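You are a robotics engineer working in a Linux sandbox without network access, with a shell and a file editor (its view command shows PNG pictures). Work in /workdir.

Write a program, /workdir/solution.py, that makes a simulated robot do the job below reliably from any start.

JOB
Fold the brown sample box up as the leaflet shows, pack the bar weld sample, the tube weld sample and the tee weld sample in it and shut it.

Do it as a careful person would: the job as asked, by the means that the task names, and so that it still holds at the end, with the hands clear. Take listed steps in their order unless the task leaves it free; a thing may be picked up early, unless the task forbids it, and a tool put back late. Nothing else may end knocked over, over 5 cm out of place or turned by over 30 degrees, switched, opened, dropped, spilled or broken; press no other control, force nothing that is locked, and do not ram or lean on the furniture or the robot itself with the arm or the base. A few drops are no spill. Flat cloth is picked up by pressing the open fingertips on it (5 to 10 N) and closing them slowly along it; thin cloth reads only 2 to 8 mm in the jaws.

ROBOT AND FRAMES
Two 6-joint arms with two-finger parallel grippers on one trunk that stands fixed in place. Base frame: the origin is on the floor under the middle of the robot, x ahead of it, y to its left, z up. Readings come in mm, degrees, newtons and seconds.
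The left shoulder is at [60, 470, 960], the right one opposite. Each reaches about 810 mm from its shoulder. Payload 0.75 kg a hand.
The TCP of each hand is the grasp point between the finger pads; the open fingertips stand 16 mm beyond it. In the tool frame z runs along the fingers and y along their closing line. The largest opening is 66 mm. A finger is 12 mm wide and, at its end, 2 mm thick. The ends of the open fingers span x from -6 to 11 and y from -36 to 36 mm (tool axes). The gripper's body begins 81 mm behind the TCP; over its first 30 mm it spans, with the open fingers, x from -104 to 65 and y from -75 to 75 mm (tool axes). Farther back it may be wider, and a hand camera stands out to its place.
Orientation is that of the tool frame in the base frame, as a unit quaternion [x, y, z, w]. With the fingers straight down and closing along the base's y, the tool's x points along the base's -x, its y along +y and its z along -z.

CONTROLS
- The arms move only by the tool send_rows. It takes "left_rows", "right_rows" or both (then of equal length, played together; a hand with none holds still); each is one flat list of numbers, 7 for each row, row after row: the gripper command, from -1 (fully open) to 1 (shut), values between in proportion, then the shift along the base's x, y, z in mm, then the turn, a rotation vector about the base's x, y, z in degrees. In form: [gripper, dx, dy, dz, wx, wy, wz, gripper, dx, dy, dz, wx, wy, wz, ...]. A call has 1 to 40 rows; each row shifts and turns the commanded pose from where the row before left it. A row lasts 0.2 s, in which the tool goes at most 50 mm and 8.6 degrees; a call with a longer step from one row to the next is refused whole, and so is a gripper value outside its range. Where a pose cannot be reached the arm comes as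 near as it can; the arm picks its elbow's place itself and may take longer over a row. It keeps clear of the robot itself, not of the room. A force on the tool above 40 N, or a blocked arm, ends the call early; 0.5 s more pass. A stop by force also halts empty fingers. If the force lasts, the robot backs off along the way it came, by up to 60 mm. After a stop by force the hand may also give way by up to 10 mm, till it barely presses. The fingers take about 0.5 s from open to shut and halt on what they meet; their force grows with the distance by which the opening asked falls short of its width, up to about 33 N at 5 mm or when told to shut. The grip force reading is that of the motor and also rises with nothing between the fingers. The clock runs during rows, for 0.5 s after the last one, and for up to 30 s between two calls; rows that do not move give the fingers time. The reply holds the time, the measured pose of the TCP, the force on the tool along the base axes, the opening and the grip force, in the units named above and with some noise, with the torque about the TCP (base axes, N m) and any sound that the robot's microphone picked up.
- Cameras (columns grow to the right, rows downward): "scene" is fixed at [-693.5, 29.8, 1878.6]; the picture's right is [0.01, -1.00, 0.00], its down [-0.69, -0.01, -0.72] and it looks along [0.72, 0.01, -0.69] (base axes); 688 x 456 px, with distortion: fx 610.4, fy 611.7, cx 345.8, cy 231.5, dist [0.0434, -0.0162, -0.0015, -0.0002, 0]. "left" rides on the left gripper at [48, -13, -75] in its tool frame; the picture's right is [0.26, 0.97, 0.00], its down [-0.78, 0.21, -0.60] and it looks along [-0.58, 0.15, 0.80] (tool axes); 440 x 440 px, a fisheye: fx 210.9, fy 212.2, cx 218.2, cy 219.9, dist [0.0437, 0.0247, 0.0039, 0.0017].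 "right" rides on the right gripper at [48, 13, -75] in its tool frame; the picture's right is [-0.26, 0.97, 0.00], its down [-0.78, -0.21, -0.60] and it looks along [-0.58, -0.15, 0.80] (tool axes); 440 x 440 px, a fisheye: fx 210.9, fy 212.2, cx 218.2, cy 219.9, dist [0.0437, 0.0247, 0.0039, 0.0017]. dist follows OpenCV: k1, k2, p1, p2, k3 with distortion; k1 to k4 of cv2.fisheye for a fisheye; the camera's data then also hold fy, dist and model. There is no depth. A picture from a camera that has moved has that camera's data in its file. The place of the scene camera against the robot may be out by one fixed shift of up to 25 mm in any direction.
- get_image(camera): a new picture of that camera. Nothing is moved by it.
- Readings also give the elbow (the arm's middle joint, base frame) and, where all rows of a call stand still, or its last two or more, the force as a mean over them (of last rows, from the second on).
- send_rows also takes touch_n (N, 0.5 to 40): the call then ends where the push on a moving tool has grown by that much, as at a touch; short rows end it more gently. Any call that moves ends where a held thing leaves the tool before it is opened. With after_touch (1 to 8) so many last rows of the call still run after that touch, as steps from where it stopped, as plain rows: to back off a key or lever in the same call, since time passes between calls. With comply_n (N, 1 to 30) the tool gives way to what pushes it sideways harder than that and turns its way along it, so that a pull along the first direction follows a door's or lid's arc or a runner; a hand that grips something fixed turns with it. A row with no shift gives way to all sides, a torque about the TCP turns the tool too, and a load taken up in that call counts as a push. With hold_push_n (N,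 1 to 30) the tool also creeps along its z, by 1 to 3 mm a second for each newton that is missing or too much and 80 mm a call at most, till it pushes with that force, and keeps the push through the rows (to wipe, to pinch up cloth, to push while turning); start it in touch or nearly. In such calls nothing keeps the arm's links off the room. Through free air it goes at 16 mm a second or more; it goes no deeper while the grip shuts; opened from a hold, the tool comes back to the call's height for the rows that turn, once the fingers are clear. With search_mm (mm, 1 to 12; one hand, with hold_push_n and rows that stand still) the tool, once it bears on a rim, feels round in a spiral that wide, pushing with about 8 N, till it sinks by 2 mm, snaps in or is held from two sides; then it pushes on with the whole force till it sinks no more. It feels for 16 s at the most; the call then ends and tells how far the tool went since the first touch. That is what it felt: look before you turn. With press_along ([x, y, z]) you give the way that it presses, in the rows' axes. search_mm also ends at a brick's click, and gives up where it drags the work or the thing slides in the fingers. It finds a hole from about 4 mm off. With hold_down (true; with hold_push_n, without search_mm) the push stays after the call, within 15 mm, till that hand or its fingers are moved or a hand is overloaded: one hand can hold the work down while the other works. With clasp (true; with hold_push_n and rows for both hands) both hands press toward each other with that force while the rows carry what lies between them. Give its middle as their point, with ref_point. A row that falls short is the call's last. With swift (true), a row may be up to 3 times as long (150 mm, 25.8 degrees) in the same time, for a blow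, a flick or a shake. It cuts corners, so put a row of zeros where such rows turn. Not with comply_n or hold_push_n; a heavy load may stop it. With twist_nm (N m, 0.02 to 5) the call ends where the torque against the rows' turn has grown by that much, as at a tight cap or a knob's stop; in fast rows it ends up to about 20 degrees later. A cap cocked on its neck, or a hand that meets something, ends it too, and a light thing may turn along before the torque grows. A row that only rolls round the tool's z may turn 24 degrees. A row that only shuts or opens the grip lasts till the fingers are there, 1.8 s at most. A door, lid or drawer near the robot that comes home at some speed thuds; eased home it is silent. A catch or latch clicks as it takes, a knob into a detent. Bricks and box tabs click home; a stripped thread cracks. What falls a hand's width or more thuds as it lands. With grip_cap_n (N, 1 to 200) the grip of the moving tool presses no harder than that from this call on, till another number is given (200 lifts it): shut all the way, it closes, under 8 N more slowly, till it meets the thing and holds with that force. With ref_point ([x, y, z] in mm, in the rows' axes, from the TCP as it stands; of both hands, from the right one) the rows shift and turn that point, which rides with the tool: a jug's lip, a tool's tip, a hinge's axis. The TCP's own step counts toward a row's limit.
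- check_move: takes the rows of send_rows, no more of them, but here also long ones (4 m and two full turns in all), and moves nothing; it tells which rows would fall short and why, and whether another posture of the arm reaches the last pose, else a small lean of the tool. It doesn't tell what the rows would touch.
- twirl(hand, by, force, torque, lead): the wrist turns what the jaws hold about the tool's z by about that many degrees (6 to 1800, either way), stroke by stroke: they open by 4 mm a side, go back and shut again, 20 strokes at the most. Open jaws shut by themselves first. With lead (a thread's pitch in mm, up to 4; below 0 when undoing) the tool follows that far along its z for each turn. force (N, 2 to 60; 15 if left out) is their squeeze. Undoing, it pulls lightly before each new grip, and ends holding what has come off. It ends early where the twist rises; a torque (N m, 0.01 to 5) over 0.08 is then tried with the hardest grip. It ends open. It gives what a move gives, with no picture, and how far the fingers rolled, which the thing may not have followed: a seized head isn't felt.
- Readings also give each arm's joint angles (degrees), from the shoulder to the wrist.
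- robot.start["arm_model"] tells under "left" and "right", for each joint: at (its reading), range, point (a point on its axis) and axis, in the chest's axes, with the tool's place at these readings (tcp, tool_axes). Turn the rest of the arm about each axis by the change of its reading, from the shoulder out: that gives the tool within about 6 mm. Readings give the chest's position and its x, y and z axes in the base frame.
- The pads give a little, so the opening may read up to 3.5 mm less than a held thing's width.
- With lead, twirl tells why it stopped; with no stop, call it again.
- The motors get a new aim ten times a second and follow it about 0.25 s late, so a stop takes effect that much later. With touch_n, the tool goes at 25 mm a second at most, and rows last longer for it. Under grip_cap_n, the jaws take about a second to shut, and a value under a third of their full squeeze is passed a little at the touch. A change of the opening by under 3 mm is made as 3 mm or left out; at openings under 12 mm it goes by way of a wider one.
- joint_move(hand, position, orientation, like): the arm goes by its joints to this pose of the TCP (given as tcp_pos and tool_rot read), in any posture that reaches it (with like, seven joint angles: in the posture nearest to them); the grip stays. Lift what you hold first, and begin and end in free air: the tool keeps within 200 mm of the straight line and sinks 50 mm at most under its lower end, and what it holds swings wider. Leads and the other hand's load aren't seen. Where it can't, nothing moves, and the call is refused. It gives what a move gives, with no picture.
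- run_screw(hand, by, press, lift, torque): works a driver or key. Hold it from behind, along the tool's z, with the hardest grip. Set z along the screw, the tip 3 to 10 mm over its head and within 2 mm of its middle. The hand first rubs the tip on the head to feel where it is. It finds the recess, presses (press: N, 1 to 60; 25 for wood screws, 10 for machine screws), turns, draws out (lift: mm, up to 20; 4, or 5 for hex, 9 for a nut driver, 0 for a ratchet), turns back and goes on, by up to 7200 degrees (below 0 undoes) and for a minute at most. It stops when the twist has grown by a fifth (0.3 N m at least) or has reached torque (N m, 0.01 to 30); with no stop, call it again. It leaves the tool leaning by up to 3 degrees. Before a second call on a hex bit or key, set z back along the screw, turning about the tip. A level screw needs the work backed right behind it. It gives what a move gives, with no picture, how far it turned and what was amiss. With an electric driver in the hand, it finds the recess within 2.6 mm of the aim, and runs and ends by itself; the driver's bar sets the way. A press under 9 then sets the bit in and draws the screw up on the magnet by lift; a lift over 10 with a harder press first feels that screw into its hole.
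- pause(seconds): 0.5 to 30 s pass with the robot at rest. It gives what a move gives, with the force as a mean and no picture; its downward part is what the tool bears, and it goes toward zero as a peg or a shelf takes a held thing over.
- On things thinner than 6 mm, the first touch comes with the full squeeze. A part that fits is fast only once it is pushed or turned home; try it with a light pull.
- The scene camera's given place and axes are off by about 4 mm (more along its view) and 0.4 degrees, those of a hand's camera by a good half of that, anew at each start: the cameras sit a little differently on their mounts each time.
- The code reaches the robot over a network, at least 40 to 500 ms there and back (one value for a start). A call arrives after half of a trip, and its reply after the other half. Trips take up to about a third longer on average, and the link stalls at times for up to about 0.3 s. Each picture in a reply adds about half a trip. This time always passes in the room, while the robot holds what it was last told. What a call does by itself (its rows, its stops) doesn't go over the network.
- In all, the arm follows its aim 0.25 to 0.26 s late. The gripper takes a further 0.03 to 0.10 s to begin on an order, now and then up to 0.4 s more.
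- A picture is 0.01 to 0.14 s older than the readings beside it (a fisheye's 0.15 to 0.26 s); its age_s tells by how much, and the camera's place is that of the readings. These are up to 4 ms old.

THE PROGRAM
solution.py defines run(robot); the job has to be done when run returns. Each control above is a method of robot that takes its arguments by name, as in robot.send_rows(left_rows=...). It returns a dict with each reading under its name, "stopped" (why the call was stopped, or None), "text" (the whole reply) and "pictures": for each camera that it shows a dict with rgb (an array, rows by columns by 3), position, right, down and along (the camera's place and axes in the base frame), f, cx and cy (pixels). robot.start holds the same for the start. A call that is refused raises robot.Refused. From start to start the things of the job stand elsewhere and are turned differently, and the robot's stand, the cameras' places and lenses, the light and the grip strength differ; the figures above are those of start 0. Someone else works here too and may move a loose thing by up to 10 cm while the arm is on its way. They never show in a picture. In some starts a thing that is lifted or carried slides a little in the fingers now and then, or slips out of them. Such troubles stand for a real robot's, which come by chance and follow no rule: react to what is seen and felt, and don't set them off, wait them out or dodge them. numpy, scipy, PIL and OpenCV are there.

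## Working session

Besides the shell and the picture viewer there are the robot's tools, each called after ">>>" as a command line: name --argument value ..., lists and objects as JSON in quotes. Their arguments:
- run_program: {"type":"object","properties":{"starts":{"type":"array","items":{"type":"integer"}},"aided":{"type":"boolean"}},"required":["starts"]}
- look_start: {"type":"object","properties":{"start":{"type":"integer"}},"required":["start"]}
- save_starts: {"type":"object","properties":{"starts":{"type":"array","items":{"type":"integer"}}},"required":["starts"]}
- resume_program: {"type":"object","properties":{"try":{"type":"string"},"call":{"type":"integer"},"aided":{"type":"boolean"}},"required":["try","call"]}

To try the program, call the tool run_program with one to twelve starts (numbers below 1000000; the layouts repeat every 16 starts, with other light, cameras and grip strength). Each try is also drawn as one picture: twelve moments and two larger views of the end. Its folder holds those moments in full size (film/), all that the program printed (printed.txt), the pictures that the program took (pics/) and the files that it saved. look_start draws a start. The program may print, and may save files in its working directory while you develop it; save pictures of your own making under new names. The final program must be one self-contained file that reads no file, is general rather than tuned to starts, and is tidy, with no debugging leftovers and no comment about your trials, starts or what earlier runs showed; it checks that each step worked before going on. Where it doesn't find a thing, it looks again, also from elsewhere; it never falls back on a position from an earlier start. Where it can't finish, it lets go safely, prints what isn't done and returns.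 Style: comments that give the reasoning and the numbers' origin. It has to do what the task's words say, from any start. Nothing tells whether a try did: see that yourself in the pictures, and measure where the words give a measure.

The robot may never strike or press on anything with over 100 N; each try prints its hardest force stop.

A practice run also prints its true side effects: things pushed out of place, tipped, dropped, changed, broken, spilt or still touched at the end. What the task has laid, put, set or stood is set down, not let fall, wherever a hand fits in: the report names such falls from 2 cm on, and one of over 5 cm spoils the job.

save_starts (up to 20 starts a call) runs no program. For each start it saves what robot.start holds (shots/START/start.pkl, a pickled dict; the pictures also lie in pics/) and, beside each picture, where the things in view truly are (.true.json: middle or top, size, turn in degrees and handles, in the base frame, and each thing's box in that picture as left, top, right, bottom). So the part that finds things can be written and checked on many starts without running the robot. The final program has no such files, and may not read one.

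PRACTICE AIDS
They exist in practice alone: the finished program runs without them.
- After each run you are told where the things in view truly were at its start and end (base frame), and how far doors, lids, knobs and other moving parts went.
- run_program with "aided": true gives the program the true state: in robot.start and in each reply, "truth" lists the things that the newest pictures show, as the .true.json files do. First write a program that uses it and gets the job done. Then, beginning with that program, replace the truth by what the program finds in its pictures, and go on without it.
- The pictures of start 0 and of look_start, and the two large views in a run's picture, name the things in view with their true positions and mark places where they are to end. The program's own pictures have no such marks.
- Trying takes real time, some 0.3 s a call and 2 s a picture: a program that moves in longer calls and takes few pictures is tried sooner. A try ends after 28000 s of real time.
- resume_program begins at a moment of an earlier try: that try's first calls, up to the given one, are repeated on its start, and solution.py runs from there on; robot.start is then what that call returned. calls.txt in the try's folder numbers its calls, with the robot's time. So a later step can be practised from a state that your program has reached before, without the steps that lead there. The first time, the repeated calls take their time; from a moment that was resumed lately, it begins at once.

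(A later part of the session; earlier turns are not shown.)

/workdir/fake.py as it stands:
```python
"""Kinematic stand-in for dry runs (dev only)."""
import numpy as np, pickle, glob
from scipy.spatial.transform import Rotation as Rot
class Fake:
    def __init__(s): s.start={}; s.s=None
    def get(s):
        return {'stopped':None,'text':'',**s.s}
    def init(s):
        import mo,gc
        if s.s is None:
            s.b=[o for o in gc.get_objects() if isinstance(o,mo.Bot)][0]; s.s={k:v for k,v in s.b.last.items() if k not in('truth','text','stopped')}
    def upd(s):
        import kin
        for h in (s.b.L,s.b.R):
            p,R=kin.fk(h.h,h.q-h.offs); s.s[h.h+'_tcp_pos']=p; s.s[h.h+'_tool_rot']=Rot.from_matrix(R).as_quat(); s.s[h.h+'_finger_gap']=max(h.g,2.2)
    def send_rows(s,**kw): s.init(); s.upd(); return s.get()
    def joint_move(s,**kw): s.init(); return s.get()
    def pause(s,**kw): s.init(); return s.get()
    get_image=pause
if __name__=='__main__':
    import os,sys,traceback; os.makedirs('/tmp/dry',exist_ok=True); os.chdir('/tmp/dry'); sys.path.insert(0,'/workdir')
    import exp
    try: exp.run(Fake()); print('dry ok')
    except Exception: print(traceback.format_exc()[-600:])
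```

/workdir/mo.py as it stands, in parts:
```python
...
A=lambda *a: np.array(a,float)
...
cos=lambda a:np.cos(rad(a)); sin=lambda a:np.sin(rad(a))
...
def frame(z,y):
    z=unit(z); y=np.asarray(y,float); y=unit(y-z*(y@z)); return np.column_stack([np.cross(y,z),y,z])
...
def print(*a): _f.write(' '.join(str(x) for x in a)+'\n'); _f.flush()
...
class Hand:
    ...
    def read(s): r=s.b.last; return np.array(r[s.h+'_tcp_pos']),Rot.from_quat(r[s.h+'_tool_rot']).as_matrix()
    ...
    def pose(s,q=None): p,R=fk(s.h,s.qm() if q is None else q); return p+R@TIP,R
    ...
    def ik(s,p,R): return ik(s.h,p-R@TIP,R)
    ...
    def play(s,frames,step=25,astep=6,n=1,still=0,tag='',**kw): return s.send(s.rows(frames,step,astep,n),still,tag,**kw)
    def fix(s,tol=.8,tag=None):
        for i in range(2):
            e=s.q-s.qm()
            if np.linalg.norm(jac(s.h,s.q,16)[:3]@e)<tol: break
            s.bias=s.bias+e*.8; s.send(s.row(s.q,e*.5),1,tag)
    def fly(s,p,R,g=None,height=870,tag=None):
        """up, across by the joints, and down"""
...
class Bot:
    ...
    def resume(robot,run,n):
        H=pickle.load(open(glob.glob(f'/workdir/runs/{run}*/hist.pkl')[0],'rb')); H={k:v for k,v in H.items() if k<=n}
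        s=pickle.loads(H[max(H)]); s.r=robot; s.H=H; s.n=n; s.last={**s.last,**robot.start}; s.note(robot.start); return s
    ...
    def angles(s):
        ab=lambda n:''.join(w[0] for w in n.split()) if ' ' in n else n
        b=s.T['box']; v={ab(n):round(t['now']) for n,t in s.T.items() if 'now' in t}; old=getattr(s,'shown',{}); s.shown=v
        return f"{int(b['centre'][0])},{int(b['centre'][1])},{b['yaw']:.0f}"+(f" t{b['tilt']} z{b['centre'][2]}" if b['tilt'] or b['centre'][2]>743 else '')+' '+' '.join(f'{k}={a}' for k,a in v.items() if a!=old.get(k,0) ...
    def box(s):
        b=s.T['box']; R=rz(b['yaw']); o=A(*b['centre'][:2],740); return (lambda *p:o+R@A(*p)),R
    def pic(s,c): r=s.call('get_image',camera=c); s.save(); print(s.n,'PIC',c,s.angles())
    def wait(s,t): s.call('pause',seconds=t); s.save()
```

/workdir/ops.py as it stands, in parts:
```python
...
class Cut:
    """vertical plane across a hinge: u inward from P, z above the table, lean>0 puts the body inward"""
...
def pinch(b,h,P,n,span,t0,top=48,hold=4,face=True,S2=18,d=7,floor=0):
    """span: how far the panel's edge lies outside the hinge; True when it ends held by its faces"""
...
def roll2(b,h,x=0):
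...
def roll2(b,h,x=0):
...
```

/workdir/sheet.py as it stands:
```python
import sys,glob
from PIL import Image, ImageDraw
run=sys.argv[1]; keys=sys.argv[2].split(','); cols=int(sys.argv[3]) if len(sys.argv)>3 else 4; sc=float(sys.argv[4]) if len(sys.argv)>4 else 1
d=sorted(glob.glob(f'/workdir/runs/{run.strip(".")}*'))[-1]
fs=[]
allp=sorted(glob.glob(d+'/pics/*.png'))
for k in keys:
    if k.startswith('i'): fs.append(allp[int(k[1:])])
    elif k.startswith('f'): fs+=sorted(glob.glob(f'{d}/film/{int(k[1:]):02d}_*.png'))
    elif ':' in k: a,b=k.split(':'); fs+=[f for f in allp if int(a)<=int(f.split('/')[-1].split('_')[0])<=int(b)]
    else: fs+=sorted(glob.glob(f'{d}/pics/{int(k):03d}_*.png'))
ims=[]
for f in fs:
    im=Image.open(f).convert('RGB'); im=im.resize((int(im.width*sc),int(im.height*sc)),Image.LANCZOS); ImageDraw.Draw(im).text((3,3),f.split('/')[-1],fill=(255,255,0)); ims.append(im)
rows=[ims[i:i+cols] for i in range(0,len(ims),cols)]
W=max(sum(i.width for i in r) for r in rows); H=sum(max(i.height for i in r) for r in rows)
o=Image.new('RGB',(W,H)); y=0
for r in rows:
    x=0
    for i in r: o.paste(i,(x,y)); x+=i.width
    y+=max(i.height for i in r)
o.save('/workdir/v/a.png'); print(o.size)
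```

```bash
cd /workdir; grep -n "HALF" -A3 an3.py | head -12; ./o 026 | head -40; ./o 027 | head -20; sed -n 195,215p runs/023_start1/calls.txt | cut -c1-150
```

```text
5:HALF=np.array([(0,322.5),(72,322.5),(82,284),(87,282),(87,275.5),(127,259.5),(127,179),(114,153.5),(99.5,137.5),(88.5,134),(94,132),(130,132),(139,113),(140,78),(140,-78),(139,-118),(130,-137),(94,-137),(92,-131),(88,-136),(87,-183),(69,-183),(67,-186),(35,-186),(33,-183),(0,-183)],float)
6-def samples(half,step=6):
7-    P=[];N=[];I=[]
8-    for sg in (1,-1):
--
19:def fit(c,o,yaw,half=HALF):
20-    R=Rz(np.radians(yaw)); P,N,I=samples(half); P=np.c_[P,0*P[:,0]]@R.T+[o[0],o[1],740]; N=np.c_[N,0*N[:,0]]@R.T
21-    P[:,2]+=3*(((c['position']-P)*N).sum(1)<0)
22-    im=cv2.GaussianBlur(c['rgb'].astype(np.float32),(0,0),0.7); f=im[...,0]-im[...,2]; s=f/(im.sum(-1)+30)
276 l close err [0.2 1.1 0.7] 0d F [2 -4 10] gap 39.5 | 385,379,-2 rfe=85
277 l roll 26 err [0.6 6.2 -4.3] 1d F [3 1 13] gap 19.9 | 385,378,-3 ls=83 lfe=90 fw=90 wt=3 iw=63 rfe=90
held 385,378,-3 
STOP stopped in row 3 (left hand): the held thing left the tool; the comman
281 l open err [8.0 -1.7 6.0 ] 2d F [1 0 -6] gap 55.7 | 393,386,-2 lfe=84 fw=51 wt=2 iw=72 rfe=86
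282 PIC left 393,386,-2 
289 l roll [59.2 6.0 84.4] err [0.6 1.5 -2.9] 0d F [1 -2 4] gap 65.8 | 393,390,-2 fw=53 wt=5 iw=97 rfe=85
290 l roll [74.0 14.0 91.4] err [-0.2 -0.0 -0.5] 0d F [0 1 9] gap 65.5 | 392,394,-3 ls=85 lfe=89 fw=62 wt=6 iw=108 rs=85 rfe=92
291 l roll [85.0 27.0 96.4] err [0.4 -4.8 9.3] 1d F [-15 4 31] gap 61.3 | 392,394,-3 ls=90 lfe=91 fw=66 iw=114 rs=90 rfe=94
STOP stopped in row 5 (left hand): the force on the tool passed its limit a
292 l roll [92.0 45.0 90.] err [0.0 0.0 0.] 0d F [4 -2 3] gap 52.4 | 398,390,-3 lfe=92 rs=91 rfe=95
STOP stopped in row 5 (left hand): the force on the tool passed its limit a
293 l roll [94.0 60.0 92.] err [0.0 0.0 0.] 0d F [1 0 2] gap 41.4 | 400,388,-3 lfe=90 fw=65 rs=90 rfe=94
STOP stopped in row 3 (left hand): the force on the tool passed its limit a
294 l roll [94.0 72.0 96.] err [0.0 0.0 0.] 0d F [1 0 3] gap 30.8 | 402,385,-3 lfe=88 fw=63 rfe=91
STOP stopped in row 4 (left hand): the force on the tool passed its limit a
295 l roll [92.0 80.0 100.] err [0.0 0.0 0.] 0d F [5 -3 0] gap 17.1 | 410,377,-2 fw=62 rfe=88
296 l squeeze err [1.8 -1.7 1.3] 1d F [-5 3 -1] gap 0.0 | 411,368,-2 ls=89 lfe=87 fw=58 iw=113 rs=89 rfe=87
297 l down err [2.3 -1.1 2.7] 1d F [4 -1 16] gap 0.0 | 412,368,-2 ls=90 lfe=88 fw=59 iw=114 rs=90 rfe=88
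298 PIC left 412,368,-2 
300 l up err [2.3 -1.5 4.1] 1d F [0 1 -6] gap 0.0 | 411,369,-2 ls=88 lfe=86 fw=58 iw=109 rs=86 rfe=86
301 l loose err [3.3 -1.9 5.1] 1d F [0 0 -5] gap 16.0 | 412,374,-2 ls=87 fw=59
302 PIC left 412,374,-2 
303 PIC scene 412,374,-2 
288 l carry err [1.0 2.5 0.8] 0d F [-3 9 8] gap 1.7 | 350,73,0 rfe=85
289 l leave err [-0.7 0.7 -3.0 ] 1d F [0 1 -6] gap 13.7 | 350,73,0 
290 PIC left 350,73,0 
291 PIC scene 350,73,0 
295 l hold err [0.0 0.3 2.2] 0d F [-2 2 28] gap 0.0 | 350,73,0 
300 r push err [2.0 2.9 1.9] 1d F [-12 -27 4] gap 66.1 | 350,73,0 ls=81 lfe=122 fw=94 wt=3 iw=73 rs=81
301 r lean err [1.9 4.2 4.6] 1d F [9 6 -4] gap 66.1 | 350,73,0 t1 z744.0 lfe=110 bw=1 rs=80
302 r over err [1.8 4.8 5.9] 1d F [9 6 -4] gap 41.4 | 350,73,0 t2 z744.0 bw=2
303 r press err [3.8 6.9 15.8] 2d F [-10 -25 20] gap 33.9 | 351,74,0 lfe=113 fw=95 wt=13 iw=71 bw=0 rs=79
304 r down err [4.2 9.1 29.3] 2d F [0 -4 31] gap 24.4 | 351,74,0 lfe=117 wt=14 iw=72 rs=78
305 r in err [4.3 10.4 37.4] 3d F [0 -4 28] gap 17.1 | 351,74,0 lfe=118
306 r squeeze err [4.4 9.5 37.3] 3d F [-4 -4 24] gap 13.4 | 351,74,0 iw=73
307 PIC right 351,74,0 
STOP stopped in row 3 (right hand): the force on the tool passed its limit 
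308 r push err [0.0 0.0 0.] 0d F [-4 -6 1] gap 14.0 | 351,74,0 lfe=117 fw=94 wt=7 iw=83 rs=79
309 PIC right 351,74,0 
held 351,74,0 
311 PIC scene 351,74,0 
195 339.4 s send_rows
196 341.4 s send_rows
197 341.4 s get_image
198 341.6 s get_image
199 345.7 s send_rows
200 346.9 s send_rows
201 348.7 s send_rows
202 349.7 s send_rows
203 352.0 s send_rows
204 352.1 s get_image
205 356.0 s send_rows
206 357.0 s send_rows
207 358.0 s send_rows
208 359.2 s send_rows
209 360.6 s send_rows
210 362.6 s send_rows
211 364.0 s send_rows
212 368.7 s pause
213 371.3 s send_rows
214 373.4 s send_rows
215 375.0 s send_rows
```

```bash
cd /workdir
cat > exp.py <<'E'
from ops import *
def run(robot):
    b=Bot.resume(robot,'023',204); L=b.L; h=L
    for k in range(3):
        B,R=b.box(); wt,iw=b.T['wall top']['now'],b.T['inner wall']['now']; t0=wt+iw
        if pinch(b,h,B(0,-129.6,0),-R@Y,max(6.9*cos(wt)+46.5*cos(t0),8),t0): break
        b.pic('left')
        if not robot.start: break
    b.pic('left')
    for k in range(3):
        B,R=b.box(); t0=b.T['front wall']['now']; span=48.1*cos(t0)+3
        if k<2: pinch(b,h,B(0,-81.5,0),-R@Y,span,t0,face=False,floor=1)
        else: pinch(b,h,B(0,-81.5,0),-R@Y,span,t0,face=False,top=26,floor=19)
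        b.pic('left')
    b.pic('scene')
E
python3 fake.py
```

```text
dry ok
```

>>> resume_program --try "023_start1" --call 204 --aided true

```text
start 1: the program ran to its end; ended at 440 s after 61 calls; force stops 0; side effects: none; picture: runs/031_start1/film.png
truly, at the start (base frame, mm): brown sample box middle [388.0, 59.0, 741.0], turned 1.0 degrees; bar weld sample middle [589.0, -182.0, 748.0], turned -49.0 degrees; brown sample box inside top [388.0, 60.0, 743.0], turned 1.0 degrees; tube weld sample middle [497.0, -300.0, 750.0], turned -108.0 degrees; tee weld sample middle [334.0, -276.0, 750.0], turned -48.0 degrees; brown sample box left side middle [272.0, 57.0, 741.0], turned to 0.0 degrees (shut 90.0, open 0.0); brown sample box left front ear middle [274.0, -51.0, 741.0], turned to -0.0 degrees (shut 90.0, open 0.0); brown sample box front wall middle [390.0, -47.0, 741.0], turned to -0.0 degrees (shut 90.0, open 0.0); brown sample box wall top middle [390.0, -75.0, 741.0], turned to -0.0 degrees (shut 90.0, open 0.0); brown sample box inner wall middle [390.0, -101.0, 741.0], turned to 0.0 degrees (shut 90.0, open 0.0); brown sample box left back ear middle [271.0, 162.0, 741.0], turned to 0.0 degrees (shut 90.0, open 0.0); brown sample box back wall middle [386.0, 164.0, 741.0], turned to -0.0 degrees (shut 90.0, open 0.0); brown sample box right side middle [504.0, 60.0, 741.0], turned to 0.0 degrees (shut 90.0, open 0.0); brown sample box right front ear middle [505.0, -47.0, 741.0], turned to -0.0 degrees (shut 90.0, open 0.0); brown sample box left lid wing middle [279.0, 266.0, 741.0], turned to 0.0 degrees (shut 90.0, open 0.0); brown sample box right back ear middle [502.0, 166.0, 741.0], turned to 0.0 degrees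 (shut 90.0, open 0.0)
truly, at the end (base frame, mm): brown sample box middle [367.0, 376.0, 742.0], turned -3.0 degrees; bar weld sample middle [589.0, -182.0, 748.0], turned -49.0 degrees; brown sample box inside top [367.0, 378.0, 743.0], turned -3.0 degrees; tube weld sample middle [497.0, -300.0, 750.0], turned -108.0 degrees; tee weld sample middle [334.0, -276.0, 750.0], turned -48.0 degrees; brown sample box inner wall middle [358.0, 219.0, 752.0], turned to 18.3 degrees (shut 90.0, open 0.0); brown sample box wall top middle [360.0, 243.0, 742.0], turned to 6.2 degrees (shut 90.0, open 0.0); brown sample box front wall middle [361.0, 271.0, 742.0], turned to -0.1 degrees (shut 90.0, open 0.0); brown sample box right front ear middle [428.0, 291.0, 769.0], turned to 83.8 degrees (shut 90.0, open 0.0); brown sample box left front ear middle [298.0, 298.0, 768.0], turned to 82.8 degrees (shut 90.0, open 0.0); brown sample box right side middle [462.0, 371.0, 766.0], turned to 83.0 degrees (shut 90.0, open 0.0); brown sample box left side middle [274.0, 382.0, 766.0], turned to 85.5 degrees (shut 90.0, open 0.0); brown sample box right back ear middle [439.0, 454.0, 769.0], turned to 83.6 degrees (shut 90.0, open 0.0); brown sample box left back ear middle [305.0, 461.0, 768.0], turned to 84.7 degrees (shut 90.0, open 0.0); brown sample box back wall middle [373.0, 482.0, 742.0], turned to 0.0 degrees (shut 90.0, open 0.0); brown sample box lid middle [379.0, 582.0, 741.0], turned to 0.0 degrees (shut 90.0, open 0.0)
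truly, parts that move: brown sample box left side turns from 90 (shut) to 0 (open) degrees: 0 at the start, 0 to 86.2 on the way, 85.5 at the end; brown sample box left front ear turns from 90 (shut) to 0 (open) degrees: -0 at the start, -0 to 83.3 on the way, 82.8 at the end; brown sample box front wall turns from 90 (shut) to 0 (open) degrees: -0 at the start, -3.6 to 1.2 on the way, -0.1 at the end; brown sample box wall top turns from 90 (shut) to 0 (open) degrees: -0 at the start, -1.5 to 23.3 on the way, 6.2 at the end; brown sample box inner wall turns from 90 (shut) to 0 (open) degrees: 0 at the start, 0 to 110.6 on the way, 18.3 at the end; brown sample box left back ear turns from 90 (shut) to 0 (open) degrees: 0 at the start, 0 to 85.1 on the way, 84.7 at the end; brown sample box back wall turns from 90 (shut) to 0 (open) degrees: -0 at the start, -0.1 to 0.1 on the way, 0 at the end; brown sample box right side turns from 90 (shut) to 0 (open) degrees: 0 at the start, 0 to 83.1 on the way, 83 at the end
```

```bash
cd /workdir; ./o
```

```text
209 l close err [-0.2 -3.1 1.1] 1d F [5 -10 11] gap 56.0 | 373,295,-1 wt=0
210 l roll 26 err [-3.1 0.1 -1.7] 1d F [5 -7 10] gap 43.4 | 374,301,-2 wt=9 iw=26
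211 l roll 48 err [-2.1 -4.3 -0.3] 2d F [1 -6 25] gap 42.6 | 375,302,-3 wt=4 iw=53
held 375,302,-3 wt=2 iw=55
STOP stopped in row 1 (left hand): the held thing left the tool; the comman
215 l open err [4.0 -3.2 5.2] 1d F [0 1 -6] gap 66.1 | 373,314,-1 wt=0 iw=28
216 PIC left 373,314,-1 
223 l close err [-1.0 -1.7 0.9] 1d F [5 -9 8] gap 47.9 | 373,311,-1 
224 l roll 26 err [-3.8 0.3 -1.9] 1d F [5 -6 6] gap 35.6 | 373,317,-2 wt=6 iw=54
225 l roll 48 err [-3.3 -4.1 -0.3] 1d F [2 -5 19] gap 34.2 | 373,317,-2 wt=4 iw=78
STOP stopped in row 5 (left hand): the held thing left the tool; the comman
227 l back 0 err [0.0 0.0 0.] 0d F [-3 1 3] gap 2.5 | 373,317,-2 wt=9 iw=100
228 l roll 48 err [-0.9 0.2 0.7] 2d F [2 -1 7] gap 2.2 | 375,320,-2 wt=23 iw=111
held 375,319,-2 
230 l back 0 err [0.4 -1.6 4.8] 1d F [-6 6 2] gap 2.2 | 376,319,-2 fw=1 wt=12 iw=76
231 l leave err [3.1 -2.7 6.0 ] 1d F [0 2 -6] gap 14.0 | 377,323,-2 wt=10 iw=64
232 PIC left 377,323,-2 
239 l close err [0.9 -9.8 3.0 ] 1d F [3 -6 14] gap 40.6 | 377,321,-2 fw=-3 wt=3 iw=50
240 l roll 26 err [-6.0 2.4 -9.3] 2d F [3 -3 7] gap 0.0 | 373,330,-3 fw=0 wt=7
243 l open err [-1.7 -1.3 -5.5] 1d F [0 1 -5] gap 64.7 | 374,332,-2 
244 PIC left 374,332,-2 
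249 l close err [1.3 -10.3 3.0 ] 2d F [1 -6 15] gap 37.0 | 374,332,-2 fw=-2 wt=3
250 l roll 26 err [-3.7 0.1 -8.7] 1d F [4 -2 15] gap 0.0 | 371,337,-3 fw=0 wt=7
253 l open err [-2.6 -1.9 -3.6] 1d F [0 1 -5] gap 65.2 | 370,338,-3 
254 PIC left 370,338,-3 
259 l close err [0.5 -8.2 3.0 ] 1d F [1 -7 17] gap 42.6 | 370,347,-3 t1 z743.0 fw=-3 wt=2 iw=0
260 l roll 26 err [-2.9 0.9 -5.9] 1d F [5 -5 17] gap 17.4 | 368,357,-4 fw=0 wt=6 iw=18
263 l open err [-2.7 4.2 -7.3] 1d F [0 2 -6] gap 65.2 | 367,376,-3 
264 PIC left 367,376,-3 
265 PIC scene 367,376,-3 
```

```bash
cd /workdir; cat > exp.py <<'E'
from ops import *
def pin(b,h,P,n,span,S,N,top=48,floor=0,d=7):
    c=Cut(h,P,n,[(4,3,-3),(2,4,25),(2,5,top)])
    at=lambda u,l,g,cmd,F=0,up=0:c.at(u,3+up+2*max(0,sin(l)),l,g,1,cmd,(0,-F))
    def roll(l0,l1,F=N,tag='roll',g1=None):
        g=h.gap+1; g1=g if g1 is None else g1; m=int(np.ceil(abs(l1-l0)/4))
        return h.play([at(d-1,l0+(l1-l0)*t,g+(g1-g)*t,floor,F) for t in np.arange(1,m+1)/m],tag=tag and f'{tag} {l1}')
    W=min(66,span+16); l=-3.2
    h.fly(*at(d,l,W,W,0,4)[:3],height=740+95); h.fix(); h.play([at(d,l,W,W,N)],n=3,tag='land')
    h.play([at(d,l,span+d,floor,N)],n=4,still=3,tag='close',grip_cap_n=S)
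    for l1 in (8,18,28,38,48):
        if not roll(l,l1): break
        l=l1
    b.wait(4); print('held',b.angles()); b.pic('left')
    roll(l,12,4,None); l=12
    g=h.gap+2; h.play([at(d,l,g,floor,0,2)],n=1,tag=None); h.play([at(d,l,min(66,g+10),min(66,g+10),0,6),at(d,l,W,W,0,8),at(d,l,W,W,0,12),at(d,-3,W,W,0,85)],tag='open',grip_cap_n=200)
def run(robot):
    b=Bot.resume(robot,'023',204); L=b.L; h=L
    for k in range(2):
        B,R=b.box(); wt,iw=b.T['wall top']['now'],b.T['inner wall']['now']; t0=wt+iw
        pin(b,h,B(0,-129.6,0),-R@Y,max(6.9*cos(wt)+46.5*cos(t0),8),8,21,d=6)
        b.pic('left')
E
python3 fake.py
```

```text
dry ok
```

>>> resume_program --try "023_start1" --call 204 --aided true

```text
start 1: the program ran to its end; ended at 406 s after 34 calls; force stops 0; side effects: none; picture: runs/032_start1/film.png
truly, at the start (base frame, mm): brown sample box middle [388.0, 59.0, 741.0], turned 1.0 degrees; bar weld sample middle [589.0, -182.0, 748.0], turned -49.0 degrees; brown sample box inside top [388.0, 60.0, 743.0], turned 1.0 degrees; tube weld sample middle [497.0, -300.0, 750.0], turned -108.0 degrees; tee weld sample middle [334.0, -276.0, 750.0], turned -48.0 degrees; brown sample box left side middle [272.0, 57.0, 741.0], turned to 0.0 degrees (shut 90.0, open 0.0); brown sample box left front ear middle [274.0, -51.0, 741.0], turned to -0.0 degrees (shut 90.0, open 0.0); brown sample box front wall middle [390.0, -47.0, 741.0], turned to -0.0 degrees (shut 90.0, open 0.0); brown sample box wall top middle [390.0, -75.0, 741.0], turned to -0.0 degrees (shut 90.0, open 0.0); brown sample box inner wall middle [390.0, -101.0, 741.0], turned to 0.0 degrees (shut 90.0, open 0.0); brown sample box left back ear middle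 [271.0, 162.0, 741.0], turned to 0.0 degrees (shut 90.0, open 0.0); brown sample box back wall middle [386.0, 164.0, 741.0], turned to -0.0 degrees (shut 90.0, open 0.0); brown sample box right side middle [504.0, 60.0, 741.0], turned to 0.0 degrees (shut 90.0, open 0.0); brown sample box right front ear middle [505.0, -47.0, 741.0], turned to -0.0 degrees (shut 90.0, open 0.0); brown sample box left lid wing middle [279.0, 266.0, 741.0], turned to 0.0 degrees (shut 90.0, open 0.0); brown sample box right back ear middle [502.0, 166.0, 741.0], turned to 0.0 degrees (shut 90.0, open 0.0)
truly, at the end (base frame, mm): brown sample box middle [372.0, 317.0, 742.0], turned -1.0 degrees; bar weld sample middle [589.0, -182.0, 748.0], turned -49.0 degrees; brown sample box inside top [372.0, 319.0, 743.0], turned -1.0 degrees; tube weld sample middle [497.0, -300.0, 750.0], turned -108.0 degrees; tee weld sample middle [334.0, -276.0, 750.0], turned -48.0 degrees; brown sample box inner wall middle [369.0, 175.0, 765.0], turned to 74.4 degrees (shut 90.0, open 0.0); brown sample box wall top middle [369.0, 184.0, 742.0], turned to 1.4 degrees (shut 90.0, open 0.0); brown sample box front wall middle [370.0, 212.0, 742.0], turned to -0.0 degrees (shut 90.0, open 0.0); brown sample box right front ear middle [436.0, 235.0, 769.0], turned to 84.2 degrees (shut 90.0, open 0.0); brown sample box left front ear middle [306.0, 237.0, 768.0], turned to 83.2 degrees (shut 90.0, open 0.0); brown sample box right side middle [466.0, 316.0, 765.0], turned to 83.0 degrees (shut 90.0, open 0.0); brown sample box left side middle [278.0, 319.0, 766.0], turned to 85.5 degrees (shut 90.0, open 0.0); brown sample box right back ear middle [441.0, 397.0, 769.0], turned to 83.9 degrees (shut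 90.0, open 0.0); brown sample box left back ear middle [306.0, 399.0, 768.0], turned to 84.9 degrees (shut 90.0, open 0.0); brown sample box back wall middle [373.0, 423.0, 741.0], turned to 0.0 degrees (shut 90.0, open 0.0); leaflet middle [735.0, 221.0, 873.0], turned -70.0 degrees
truly, parts that move: brown sample box left side turns from 90 (shut) to 0 (open) degrees: 0 at the start, 0 to 85.5 on the way, 85.5 at the end; brown sample box left front ear turns from 90 (shut) to 0 (open) degrees: -0 at the start, -0 to 83.3 on the way, 83.2 at the end; brown sample box front wall turns from 90 (shut) to 0 (open) degrees: -0 at the start, -0.3 to 0.3 on the way, -0 at the end; brown sample box wall top turns from 90 (shut) to 0 (open) degrees: -0 at the start, -1.3 to 13.8 on the way, 1.4 at the end; brown sample box inner wall turns from 90 (shut) to 0 (open) degrees: 0 at the start, 0 to 130.1 on the way, 74.4 at the end; brown sample box left back ear turns from 90 (shut) to 0 (open) degrees: 0 at the start, 0 to 85.1 on the way, 84.9 at the end; brown sample box back wall turns from 90 (shut) to 0 (open) degrees: -0 at the start, -0 to -0 on the way, 0 at the end; brown sample box right side turns from 90 (shut) to 0 (open) degrees: 0 at the start, 0 to 83.1 on the way, 83 at the end
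```

```bash
cd /workdir; ./o
```

```text
208 l land err [-2.1 -0.3 1.6] 1d F [-3 2 30] gap 65.0 | 372,298,-1 
209 l close err [-2.4 -4.0 1.2] 1d F [1 -4 14] gap 54.3 | 373,296,-1 wt=0
210 l roll 8 err [-3.0 -3.3 0.4] 1d F [5 -10 14] gap 54.0 | 374,297,-1 wt=5 iw=14
211 l roll 18 err [-2.9 -2.9 0.2] 1d F [6 -10 14] gap 53.2 | 374,297,-1 wt=9 iw=21
212 l roll 28 err [-2.9 -2.7 -0.1] 1d F [5 -7 15] gap 52.4 | 374,297,-1 wt=14 iw=28
213 l roll 38 err [-2.7 -3.8 -1.0 ] 1d F [0 -4 25] gap 49.8 | 374,297,-1 wt=13 iw=40
214 l roll 48 err [-2.2 -4.1 -1.3] 2d F [4 -7 24] gap 48.2 | 374,298,-1 wt=8 iw=56
held 373,298,-1 wt=6 iw=58
216 PIC left 373,298,-1 
STOP stopped in row 5 (left hand): the held thing left the tool; the comman
219 l open err [4.3 -2.7 5.7] 1d F [0 1 -5] gap 65.8 | 371,304,0 wt=0 iw=28
220 PIC left 371,304,0 
226 l land err [1.4 -0.1 1.8] 0d F [-8 10 28] gap 65.0 | 371,304,0 
227 l close err [0.9 -2.8 1.1] 1d F [5 -8 16] gap 45.1 | 371,302,0 wt=1
228 l roll 8 err [0.2 -4.4 0.6] 1d F [8 -10 13] gap 42.6 | 371,303,0 wt=2 iw=41
229 l roll 18 err [-0.9 -4.2 -0.1] 1d F [8 -9 11] gap 40.6 | 371,305,-1 wt=4 iw=50
230 l roll 28 err [-1.6 -4.0 -0.3] 1d F [6 -8 14] gap 37.2 | 371,307,-1 wt=6 iw=59
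231 l roll 38 err [-1.2 -5.2 -0.5] 2d F [0 -5 24] gap 36.1 | 371,307,-1 wt=5 iw=71
232 l roll 48 err [-0.8 2.4 -8.3] 2d F [1 -3 19] gap 14.3 | 371,307,-1 wt=7 iw=110
held 371,306,-1 wt=5 iw=130
234 PIC left 371,306,-1 
237 l open err [0.0 -2.0 -2.9] 0d F [1 1 -6] gap 63.8 | 372,317,-1 wt=1 iw=74
238 PIC left 372,317,-1 
```

```bash
cd /workdir
cat > exp.py <<'E'
from ops import *
import ops
def run(robot):
    b=Bot.resume(robot,'027',295); L=b.L; h=b.R
    c=roll2(b,h,60); b.wait(2); print(b.angles()); B,R=b.box(); print(h.pose()[1].T@(R@X))
    Rt=frame(R@A(.12,-.8,-1),R@X); p=B(-66,-76,56)
    Rt=Rt*([1,1,1] if Rt[2,0]>0 else [-1,-1,1])
    print(deg(L.ik(p,Rt)),deg(L.ik(p,Rt*[-1,-1,1])))
    L.fly(p+Z*12,Rt,0); L.fix()
    for F in (0,8,14,20,26): L.play([(p,Rt,0,-Z*F)],n=3,still=4,tag=f'F{F}')
    b.pic('right'); b.pic('scene')
    h.play([(None,None,9)],n=3,still=4,tag='9'); h.play([(None,None,12)],n=3,still=4,tag='12');  h.play([(None,None,15)],n=3,still=4,tag='15'); b.pic('right')
E
python3 fake.py; tail -12 /tmp/dry/out.txt | cut -c1-150
```

```text
/workdir/mo.py", line 61, in play
    def play(s,frames,step=25,astep=6,n=1,still=0,tag='',**kw): return s.send(s.rows(frames,step,astep,n),still,tag,**kw)
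                                                                              ~~~~~~^^^^^^^^^^^^^^^^^^^^^
  File "/workdir/mo.py", line 49, in rows
    if not okq(q): raise RuntimeError(f'unreachable {s.h} {p0+(p-p0)*t} {None if q is None else deg(q)}')
                   ^^^^^^^^^^^^^^^^^^^^^^^^^^^^^^^^^^^^^^^^^^^^^^^^^^^^^^^^^^^^^^^^^^^^^^^^^^^^^^^^^^^^^^
RuntimeError: unreachable right [410.   18.5 782. ] [54.2 70.  21.7  0.  88.3 54.2]
```

```bash
cd /workdir; sed -i 's/roll2(b,h,60)/roll2(b,h,40)/; s/B(-66,-76,56)/B(-72,-76,56)/' exp.py; python3 fake.py; tail -14 /tmp/dry/out.txt | cut -c1-150
```

```text
dry ok
350,73,0 
[-1.  0.  0.]
[-59.6  29.2 110.9 -77.7  13.9 -78.7] [-59.8  29.2 110.2 -74.9  13.9  98.3]
308 l F0 err [ 0.  0. -0.] 0d F [-2  2 28] gap 2.2 | 350,73,0 
309 l F8 err [ 0. -0.  0.] 0d F [-2  2 28] gap 2.2 | 350,73,0 
310 l F14 err [ 0.  0. -0.] 0d F [-2  2 28] gap 2.2 | 350,73,0 
311 l F20 err [0. 0. 0.] 0d F [-2  2 28] gap 2.2 | 350,73,0 
312 l F26 err [ 0.  0. -0.] 0d F [-2  2 28] gap 2.2 | 350,73,0 
313 PIC right 350,73,0 
314 PIC scene 350,73,0 
315 r 9 err [0. 0. 0.] 0d F [0 0 0] gap 9.0 | 350,73,0 
316 r 12 err [0. 0. 0.] 0d F [0 0 0] gap 12.0 | 350,73,0 
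317 r 15 err [0. 0. 0.] 0d F [0 0 0] gap 15.0 | 350,73,0 
318 PIC right 350,73,0 
```

```bash
cd /workdir; python3 - <<'E'
s=open('exp.py').read()
s=s.replace("Rt=frame(R@A(.12,-.8,-1),R@X)","Rt=frame(R@A(.25,-.55,-1),R@X)")
open('exp.py','w').write(s)
E
python3 fake.py; tail -12 /tmp/dry/out.txt | cut -c1-150 | head -2
```

```text
dry ok
[ -65.1   28.9  106.6   -1.1   13.4 -157.3] [-65.3  29.1 105.7  -0.6  14.1  22.1]
308 l F0 err [0. 0. 0.] 0d F [-2  2 28] gap 2.2 | 350,73,0 
```

>>> resume_program --try "027_start1" --call 295 --aided true

```text
start 1: the program ran to its end; ended at 556 s after 29 calls; force stops 0; side effects: wj box front is still touched; wj box roll is still touched; wj box inner is still touched; picture: runs/033_start1/film.png
truly, at the start (base frame, mm): brown sample box middle [388.0, 59.0, 741.0], turned 1.0 degrees; bar weld sample middle [589.0, -182.0, 748.0], turned -49.0 degrees; brown sample box inside top [388.0, 60.0, 743.0], turned 1.0 degrees; tube weld sample middle [497.0, -300.0, 750.0], turned -108.0 degrees; tee weld sample middle [334.0, -276.0, 750.0], turned -48.0 degrees; brown sample box left side middle [272.0, 57.0, 741.0], turned to 0.0 degrees (shut 90.0, open 0.0); brown sample box left front ear middle [274.0, -51.0, 741.0], turned to -0.0 degrees (shut 90.0, open 0.0); brown sample box front wall middle [390.0, -47.0, 741.0], turned to -0.0 degrees (shut 90.0, open 0.0); brown sample box wall top middle [390.0, -75.0, 741.0], turned to -0.0 degrees (shut 90.0, open 0.0); brown sample box inner wall middle [390.0, -101.0, 741.0], turned to 0.0 degrees (shut 90.0, open 0.0); brown sample box left back ear middle [271.0, 162.0, 741.0], turned to 0.0 degrees (shut 90.0, open 0.0); brown sample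 box back wall middle [386.0, 164.0, 741.0], turned to -0.0 degrees (shut 90.0, open 0.0); brown sample box right side middle [504.0, 60.0, 741.0], turned to 0.0 degrees (shut 90.0, open 0.0); brown sample box right front ear middle [505.0, -47.0, 741.0], turned to -0.0 degrees (shut 90.0, open 0.0); brown sample box left lid wing middle [279.0, 266.0, 741.0], turned to 0.0 degrees (shut 90.0, open 0.0); brown sample box right back ear middle [502.0, 166.0, 741.0], turned to 0.0 degrees (shut 90.0, open 0.0)
truly, at the end (base frame, mm): brown sample box middle [352.0, 74.0, 742.0], turned 0.0 degrees; bar weld sample middle [589.0, -182.0, 748.0], turned -49.0 degrees; brown sample box inside top [352.0, 76.0, 743.0], turned 0.0 degrees; tube weld sample middle [497.0, -300.0, 750.0], turned -108.0 degrees; tee weld sample middle [334.0, -276.0, 750.0], turned -48.0 degrees; brown sample box right front ear middle [415.0, -4.0, 767.0], turned to 89.6 degrees (shut 90.0, open 0.0); brown sample box wall top middle [352.0, -5.0, 791.0], turned to 58.9 degrees (shut 90.0, open 0.0); brown sample box inner wall middle [352.0, 2.0, 770.0], turned to 112.2 degrees (shut 90.0, open 0.0); brown sample box front wall middle [352.0, -8.0, 766.0], turned to 89.8 degrees (shut 90.0, open 0.0); brown sample box left side middle [259.0, 74.0, 766.0], turned to 87.9 degrees (shut 90.0, open 0.0); brown sample box right side middle [444.0, 74.0, 766.0], turned to 87.8 degrees (shut 90.0, open 0.0); brown sample box left back ear middle [286.0, 155.0, 766.0], turned to 84.7 degrees (shut 90.0, open 0.0); brown sample box right back ear middle [418.0, 155.0, 767.0], turned to 83.6 degrees (shut 90.0, open 0.0); brown sample box back wall middle [352.0, 180.0, 742.0], turned to -0.1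 degrees (shut 90.0, open 0.0); brown sample box left lid wing middle [247.0, 284.0, 742.0], turned to 0.4 degrees (shut 90.0, open 0.0); brown sample box lid middle [352.0, 280.0, 742.0], turned to 0.1 degrees (shut 90.0, open 0.0)
truly, parts that move: brown sample box left side turns from 90 (shut) to 0 (open) degrees: 0 at the start, 0 to 88 on the way, 87.9 at the end; brown sample box left front ear turns from 90 (shut) to 0 (open) degrees: -0 at the start, -0 to 90 on the way, 90 at the end; brown sample box front wall turns from 90 (shut) to 0 (open) degrees: -0 at the start, -0 to 90.6 on the way, 89.8 at the end; brown sample box wall top turns from 90 (shut) to 0 (open) degrees: -0 at the start, -0 to 59.5 on the way, 58.9 at the end; brown sample box inner wall turns from 90 (shut) to 0 (open) degrees: 0 at the start, 0 to 125.1 on the way, 112.2 at the end; brown sample box left back ear turns from 90 (shut) to 0 (open) degrees: 0 at the start, 0 to 84.7 on the way, 84.7 at the end; brown sample box back wall turns from 90 (shut) to 0 (open) degrees: -0 at the start, -1.1 to 2.5 on the way, -0.1 at the end; brown sample box right side turns from 90 (shut) to 0 (open) degrees: 0 at the start, 0 to 88 on the way, 87.8 at the end
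```

```bash
cd /workdir; ./o; python3 sheet.py 033 i-3,i-2,i-1 3 1
```

```text
300 r push err [1.4 3.9 1.3] 1d F [-12 -20 2] gap 66.1 | 350,73,0 lfe=90 fw=90 iw=73 rfe=90
304 r over err [-1.0 2.5 1.8] 0d F [10 8 -6] gap 45.9 | 350,73,0 t3 z746.0 lfe=88 fw=84 wt=3 iw=80 bw=2 rfe=88
305 r press err [-1.1 4.1 -3.0 ] 1d F [-9 -16 4] gap 40.3 | 350,73,0 lfe=90 fw=90 wt=7 iw=116 bw=0 rs=83 rfe=90
306 r down err [-1.1 3.9 -0.8] 1d F [-2 0 11] gap 36.4 | 350,73,0 wt=15 iw=118 rs=84
307 r in err [-1.0 2.8 5.4] 1d F [-6 -6 5] gap 26.3 | 350,73,0 wt=24 iw=120 rs=86
308 r in2 err [-1.0 1.2 9.8] 1d F [-9 -11 11] gap 17.6 | 350,73,0 wt=33 iw=125 rs=87
309 r squeeze err [-0.9 1.1 9.0 ] 1d F [1 1 6] gap 11.5 | 350,73,0 wt=47 iw=124
350,73,0 fw=91 wt=57 iw=122 rs=88
[-1.0 -0.0 -0.]
[-65.1 28.9 106.6 -1.1 13.4 -157.3] [-65.3 29.1 105.7 -0.6 14.1 22.1]
314 l F0 err [-0.4 0.3 -0.4] 0d F [0 3 5] gap 0.0 | 351,75,0 t1 z742.0 ls=88 wt=59 iw=121 bw=-1
315 l F8 err [-0.3 0.1 -0.5] 0d F [2 -1 11] gap 0.0 | 351,75,0 t1 z743.0 iw=120
SHORT ["left hand out of reach, approached as far as the arm can: row 3 (row 3: the arm would meet the robot's body; short by 4.0 mm and 1.0 degrees)"]
316 l F14 err [-0.3 0.3 -0.6] 0d F [1 -1 16] gap 0.0 | 351,75,0 t1 z742.0 fw=90
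SHORT ["left hand out of reach, approached as far as the arm can: row 1 (row 1: the arm would meet the robot's body; short by 4.0 mm and 1.0 degrees)"]
317 l F20 err [-0.3 0.2 -0.7] 0d F [1 -3 15] gap 0.0 | 351,75,0 t1 z743.0 
SHORT ["left hand out of reach, approached as far as the arm can: row 1 (row 1: the arm would meet the robot's body; short by 5.0 mm and 1.0 degrees)"]
318 l F26 err [-0.3 0.2 -0.7] 0d F [1 -2 15] gap 0.0 | 351,75,0 t1 z743.0 
319 PIC right 351,75,0 t1 z743.0 
320 PIC scene 351,75,0 t1 z743.0 
321 r 9 err [1.7 1.4 8.6] 1d F [3 3 0] gap 9.2 | 351,75,0 t1 z743.0 wt=60 iw=119
322 r 12 err [1.7 1.8 9.1] 1d F [-6 -7 -1] gap 13.4 | 351,74,0 wt=59 iw=114 bw=0
323 r 15 err [1.8 2.0 9.4] 1d F [-5 -6 -1] gap 13.4 | 352,74,0 iw=112
324 PIC right 352,74,0 
(1568, 456)
```

View /workdir/v/a.png

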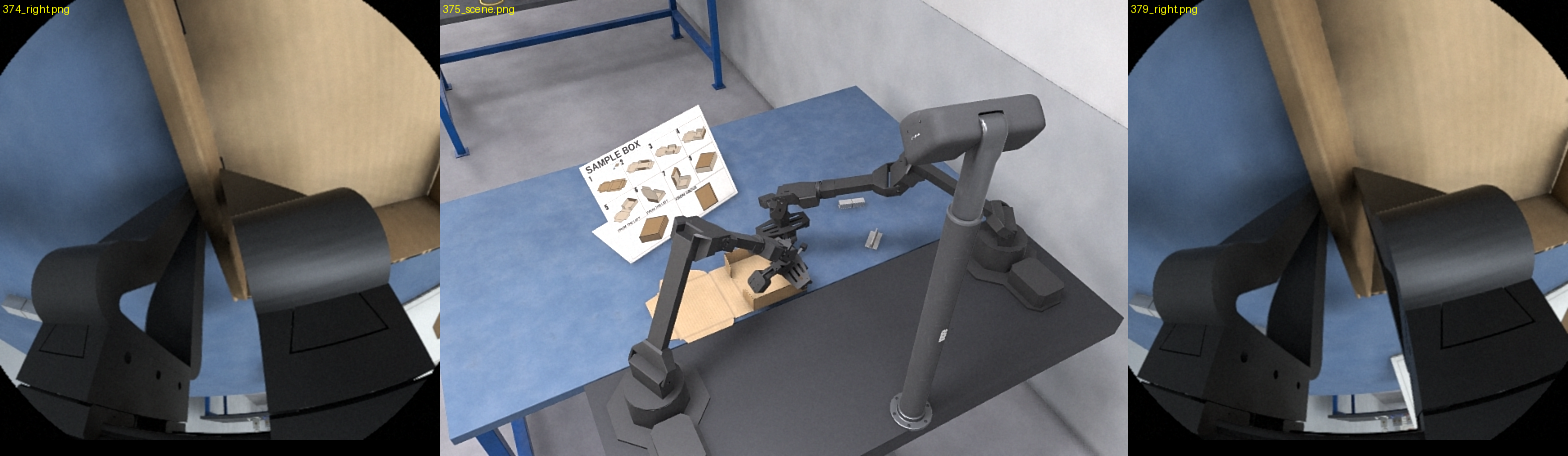

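```bash
cd /workdir; cat > exp.py <<'E'
from ops import *
def pin(b,h,P,n,span,S,N,top=48,floor=0,d=7,l=-2.2):
    c=Cut(h,P,n,[(4,3,-3),(2,4,25),(2,5,top)])
    at=lambda u,l,g,cmd,F=0,up=0:c.at(u,3+up+2*max(0,sin(l)),l,g,1,cmd,(0,-F))
    def roll(l0,l1,F=N,tag='roll',g1=None):
        g=h.gap+1; g1=g if g1 is None else g1; m=int(np.ceil(abs(l1-l0)/4))
        return h.play([at(d-1,l0+(l1-l0)*t,g+(g1-g)*t,floor,F) for t in np.arange(1,m+1)/m],tag=tag and f'{tag} {l1}')
    W=66
    h.fly(*at(d,l,W,W,0,4)[:3],height=740+95); h.fix(); h.play([at(d,l,W,W,N)],n=3,tag='land')
    h.play([at(d,l,span+d,floor,N)],n=4,still=3,tag='close',grip_cap_n=S)
    for l1 in (2,8,18,28,38,48):
        if l1==18: floor-=3
        if l1==38: floor-=3
        if not roll(l,l1): break
        l=l1
    b.wait(4); print('held',b.angles()); b.pic('left')
    roll(l,12,4,None); l=12
    g=h.gap+2; h.play([at(d,l,g,floor,0,2)],n=1,tag=None); h.play([at(d,l,min(66,g+10),min(66,g+10),0,6),at(d,l,W,W,0,8),at(d,l,W,W,0,12),at(d,-3,W,W,0,85)],tag='open',grip_cap_n=200)
def run(robot):
    b=Bot.resume(robot,'023',204); L=b.L; h=L
    for k in range(1):
        B,R=b.box(); wt,iw=b.T['wall top']['now'],b.T['inner wall']['now']; t0=wt+iw
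        pin(b,h,B(0,-129.6,0),-R@Y,max(6.9*cos(wt)+46.5*cos(t0),8),7,23,d=10.5,floor=59)
        b.pic('left')
E
python3 fake.py
```

```text
dry ok
```

>>> resume_program --try "023_start1" --call 204 --aided true

```text
start 1: the program ran to its end; ended at 381 s after 17 calls; force stops 0; side effects: none; picture: runs/034_start1/film.png
truly, at the start (base frame, mm): brown sample box middle [388.0, 59.0, 741.0], turned 1.0 degrees; bar weld sample middle [589.0, -182.0, 748.0], turned -49.0 degrees; brown sample box inside top [388.0, 60.0, 743.0], turned 1.0 degrees; tube weld sample middle [497.0, -300.0, 750.0], turned -108.0 degrees; tee weld sample middle [334.0, -276.0, 750.0], turned -48.0 degrees; brown sample box left side middle [272.0, 57.0, 741.0], turned to 0.0 degrees (shut 90.0, open 0.0); brown sample box left front ear middle [274.0, -51.0, 741.0], turned to -0.0 degrees (shut 90.0, open 0.0); brown sample box front wall middle [390.0, -47.0, 741.0], turned to -0.0 degrees (shut 90.0, open 0.0); brown sample box wall top middle [390.0, -75.0, 741.0], turned to -0.0 degrees (shut 90.0, open 0.0); brown sample box inner wall middle [390.0, -101.0, 741.0], turned to 0.0 degrees (shut 90.0, open 0.0); brown sample box left back ear middle [271.0, 162.0, 741.0], turned to 0.0 degrees (shut 90.0, open 0.0); brown sample box back wall middle [386.0, 164.0, 741.0], turned to -0.0 degrees (shut 90.0, open 0.0); brown sample box right side middle [504.0, 60.0, 741.0], turned to 0.0 degrees (shut 90.0, open 0.0); brown sample box right front ear middle [505.0, -47.0, 741.0], turned to -0.0 degrees (shut 90.0, open 0.0); brown sample box left lid wing middle [279.0, 266.0, 741.0], turned to 0.0 degrees (shut 90.0, open 0.0); brown sample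 box right back ear middle [502.0, 166.0, 741.0], turned to 0.0 degrees (shut 90.0, open 0.0)
truly, at the end (base frame, mm): brown sample box middle [373.0, 302.0, 742.0], turned 0.0 degrees; bar weld sample middle [589.0, -182.0, 748.0], turned -49.0 degrees; brown sample box inside top [373.0, 304.0, 743.0], turned 0.0 degrees; tube weld sample middle [497.0, -300.0, 750.0], turned -108.0 degrees; tee weld sample middle [334.0, -276.0, 750.0], turned -48.0 degrees; brown sample box inner wall middle [374.0, 144.0, 751.0], turned to 26.4 degrees (shut 90.0, open 0.0); brown sample box wall top middle [373.0, 169.0, 742.0], turned to -1.5 degrees (shut 90.0, open 0.0); brown sample box front wall middle [373.0, 196.0, 742.0], turned to -0.4 degrees (shut 90.0, open 0.0); brown sample box right front ear middle [439.0, 221.0, 769.0], turned to 84.3 degrees (shut 90.0, open 0.0); brown sample box left front ear middle [309.0, 220.0, 768.0], turned to 83.3 degrees (shut 90.0, open 0.0); brown sample box right side middle [467.0, 303.0, 766.0], turned to 83.1 degrees (shut 90.0, open 0.0); brown sample box left side middle [279.0, 301.0, 766.0], turned to 85.5 degrees (shut 90.0, open 0.0); brown sample box right back ear middle [440.0, 384.0, 769.0], turned to 83.9 degrees (shut 90.0, open 0.0); brown sample box left back ear middle [305.0, 382.0, 768.0], turned to 85.0 degrees (shut 90.0, open 0.0); brown sample box back wall middle [372.0, 408.0, 742.0], turned to 0.1 degrees (shut 90.0, open 0.0); leaflet middle [735.0, 221.0, 873.0], turned -70.0 degrees
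truly, parts that move: brown sample box left side turns from 90 (shut) to 0 (open) degrees: 0 at the start, 0 to 85.5 on the way, 85.5 at the end; brown sample box left front ear turns from 90 (shut) to 0 (open) degrees: -0 at the start, -0 to 83.3 on the way, 83.3 at the end; brown sample box front wall turns from 90 (shut) to 0 (open) degrees: -0 at the start, -0.4 to 0.3 on the way, -0.4 at the end; brown sample box wall top turns from 90 (shut) to 0 (open) degrees: -0 at the start, -1.7 to 14.5 on the way, -1.5 at the end; brown sample box inner wall turns from 90 (shut) to 0 (open) degrees: 0 at the start, 0 to 62.8 on the way, 26.4 at the end; brown sample box left back ear turns from 90 (shut) to 0 (open) degrees: 0 at the start, 0 to 85.1 on the way, 85 at the end; brown sample box back wall turns from 90 (shut) to 0 (open) degrees: -0 at the start, -0 to 0.1 on the way, 0.1 at the end; brown sample box right side turns from 90 (shut) to 0 (open) degrees: 0 at the start, 0 to 83.1 on the way, 83.1 at the end
```

```bash
cd /workdir; ./o
```

```text
208 l land err [-1.1 1.9 0.7] 0d F [2 -5 31] gap 66.1 | 372,298,-1 wt=0
209 l close err [-1.2 1.3 0.7] 0d F [5 -7 22] gap 64.7 | 372,298,-1 
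210 l roll 2 err [-1.2 3.6 0.5] 0d F [4 -6 18] gap 64.4 | 372,298,-1 wt=2 iw=10
211 l roll 8 err [-1.4 3.8 0.2] 0d F [5 -6 15] gap 63.6 | 372,298,-1 wt=5 iw=15
212 l roll 18 err [-1.4 3.7 -0.3] 0d F [5 -6 17] gap 62.2 | 372,298,-1 wt=11 iw=22
213 l roll 28 err [-1.2 3.3 -0.9] 1d F [3 -4 17] gap 59.4 | 372,298,-1 wt=14 iw=32
214 l roll 38 err [-1.0 2.6 -1.5] 1d F [0 -1 28] gap 55.7 | 372,298,-1 wt=11 iw=49
STOP stopped in row 3 (left hand): the held thing left the tool; the comman
215 l roll 48 err [0.0 0.0 0.] 0d F [-3 2 1] gap 52.9 | 372,298,-1 wt=9 iw=63
held 372,298,-1 
217 PIC left 372,298,-1 
220 l open err [5.8 -1.8 6.2] 2d F [0 0 -5] gap 63.8 | 373,302,0 wt=-2 iw=26
221 PIC left 373,302,0 
```

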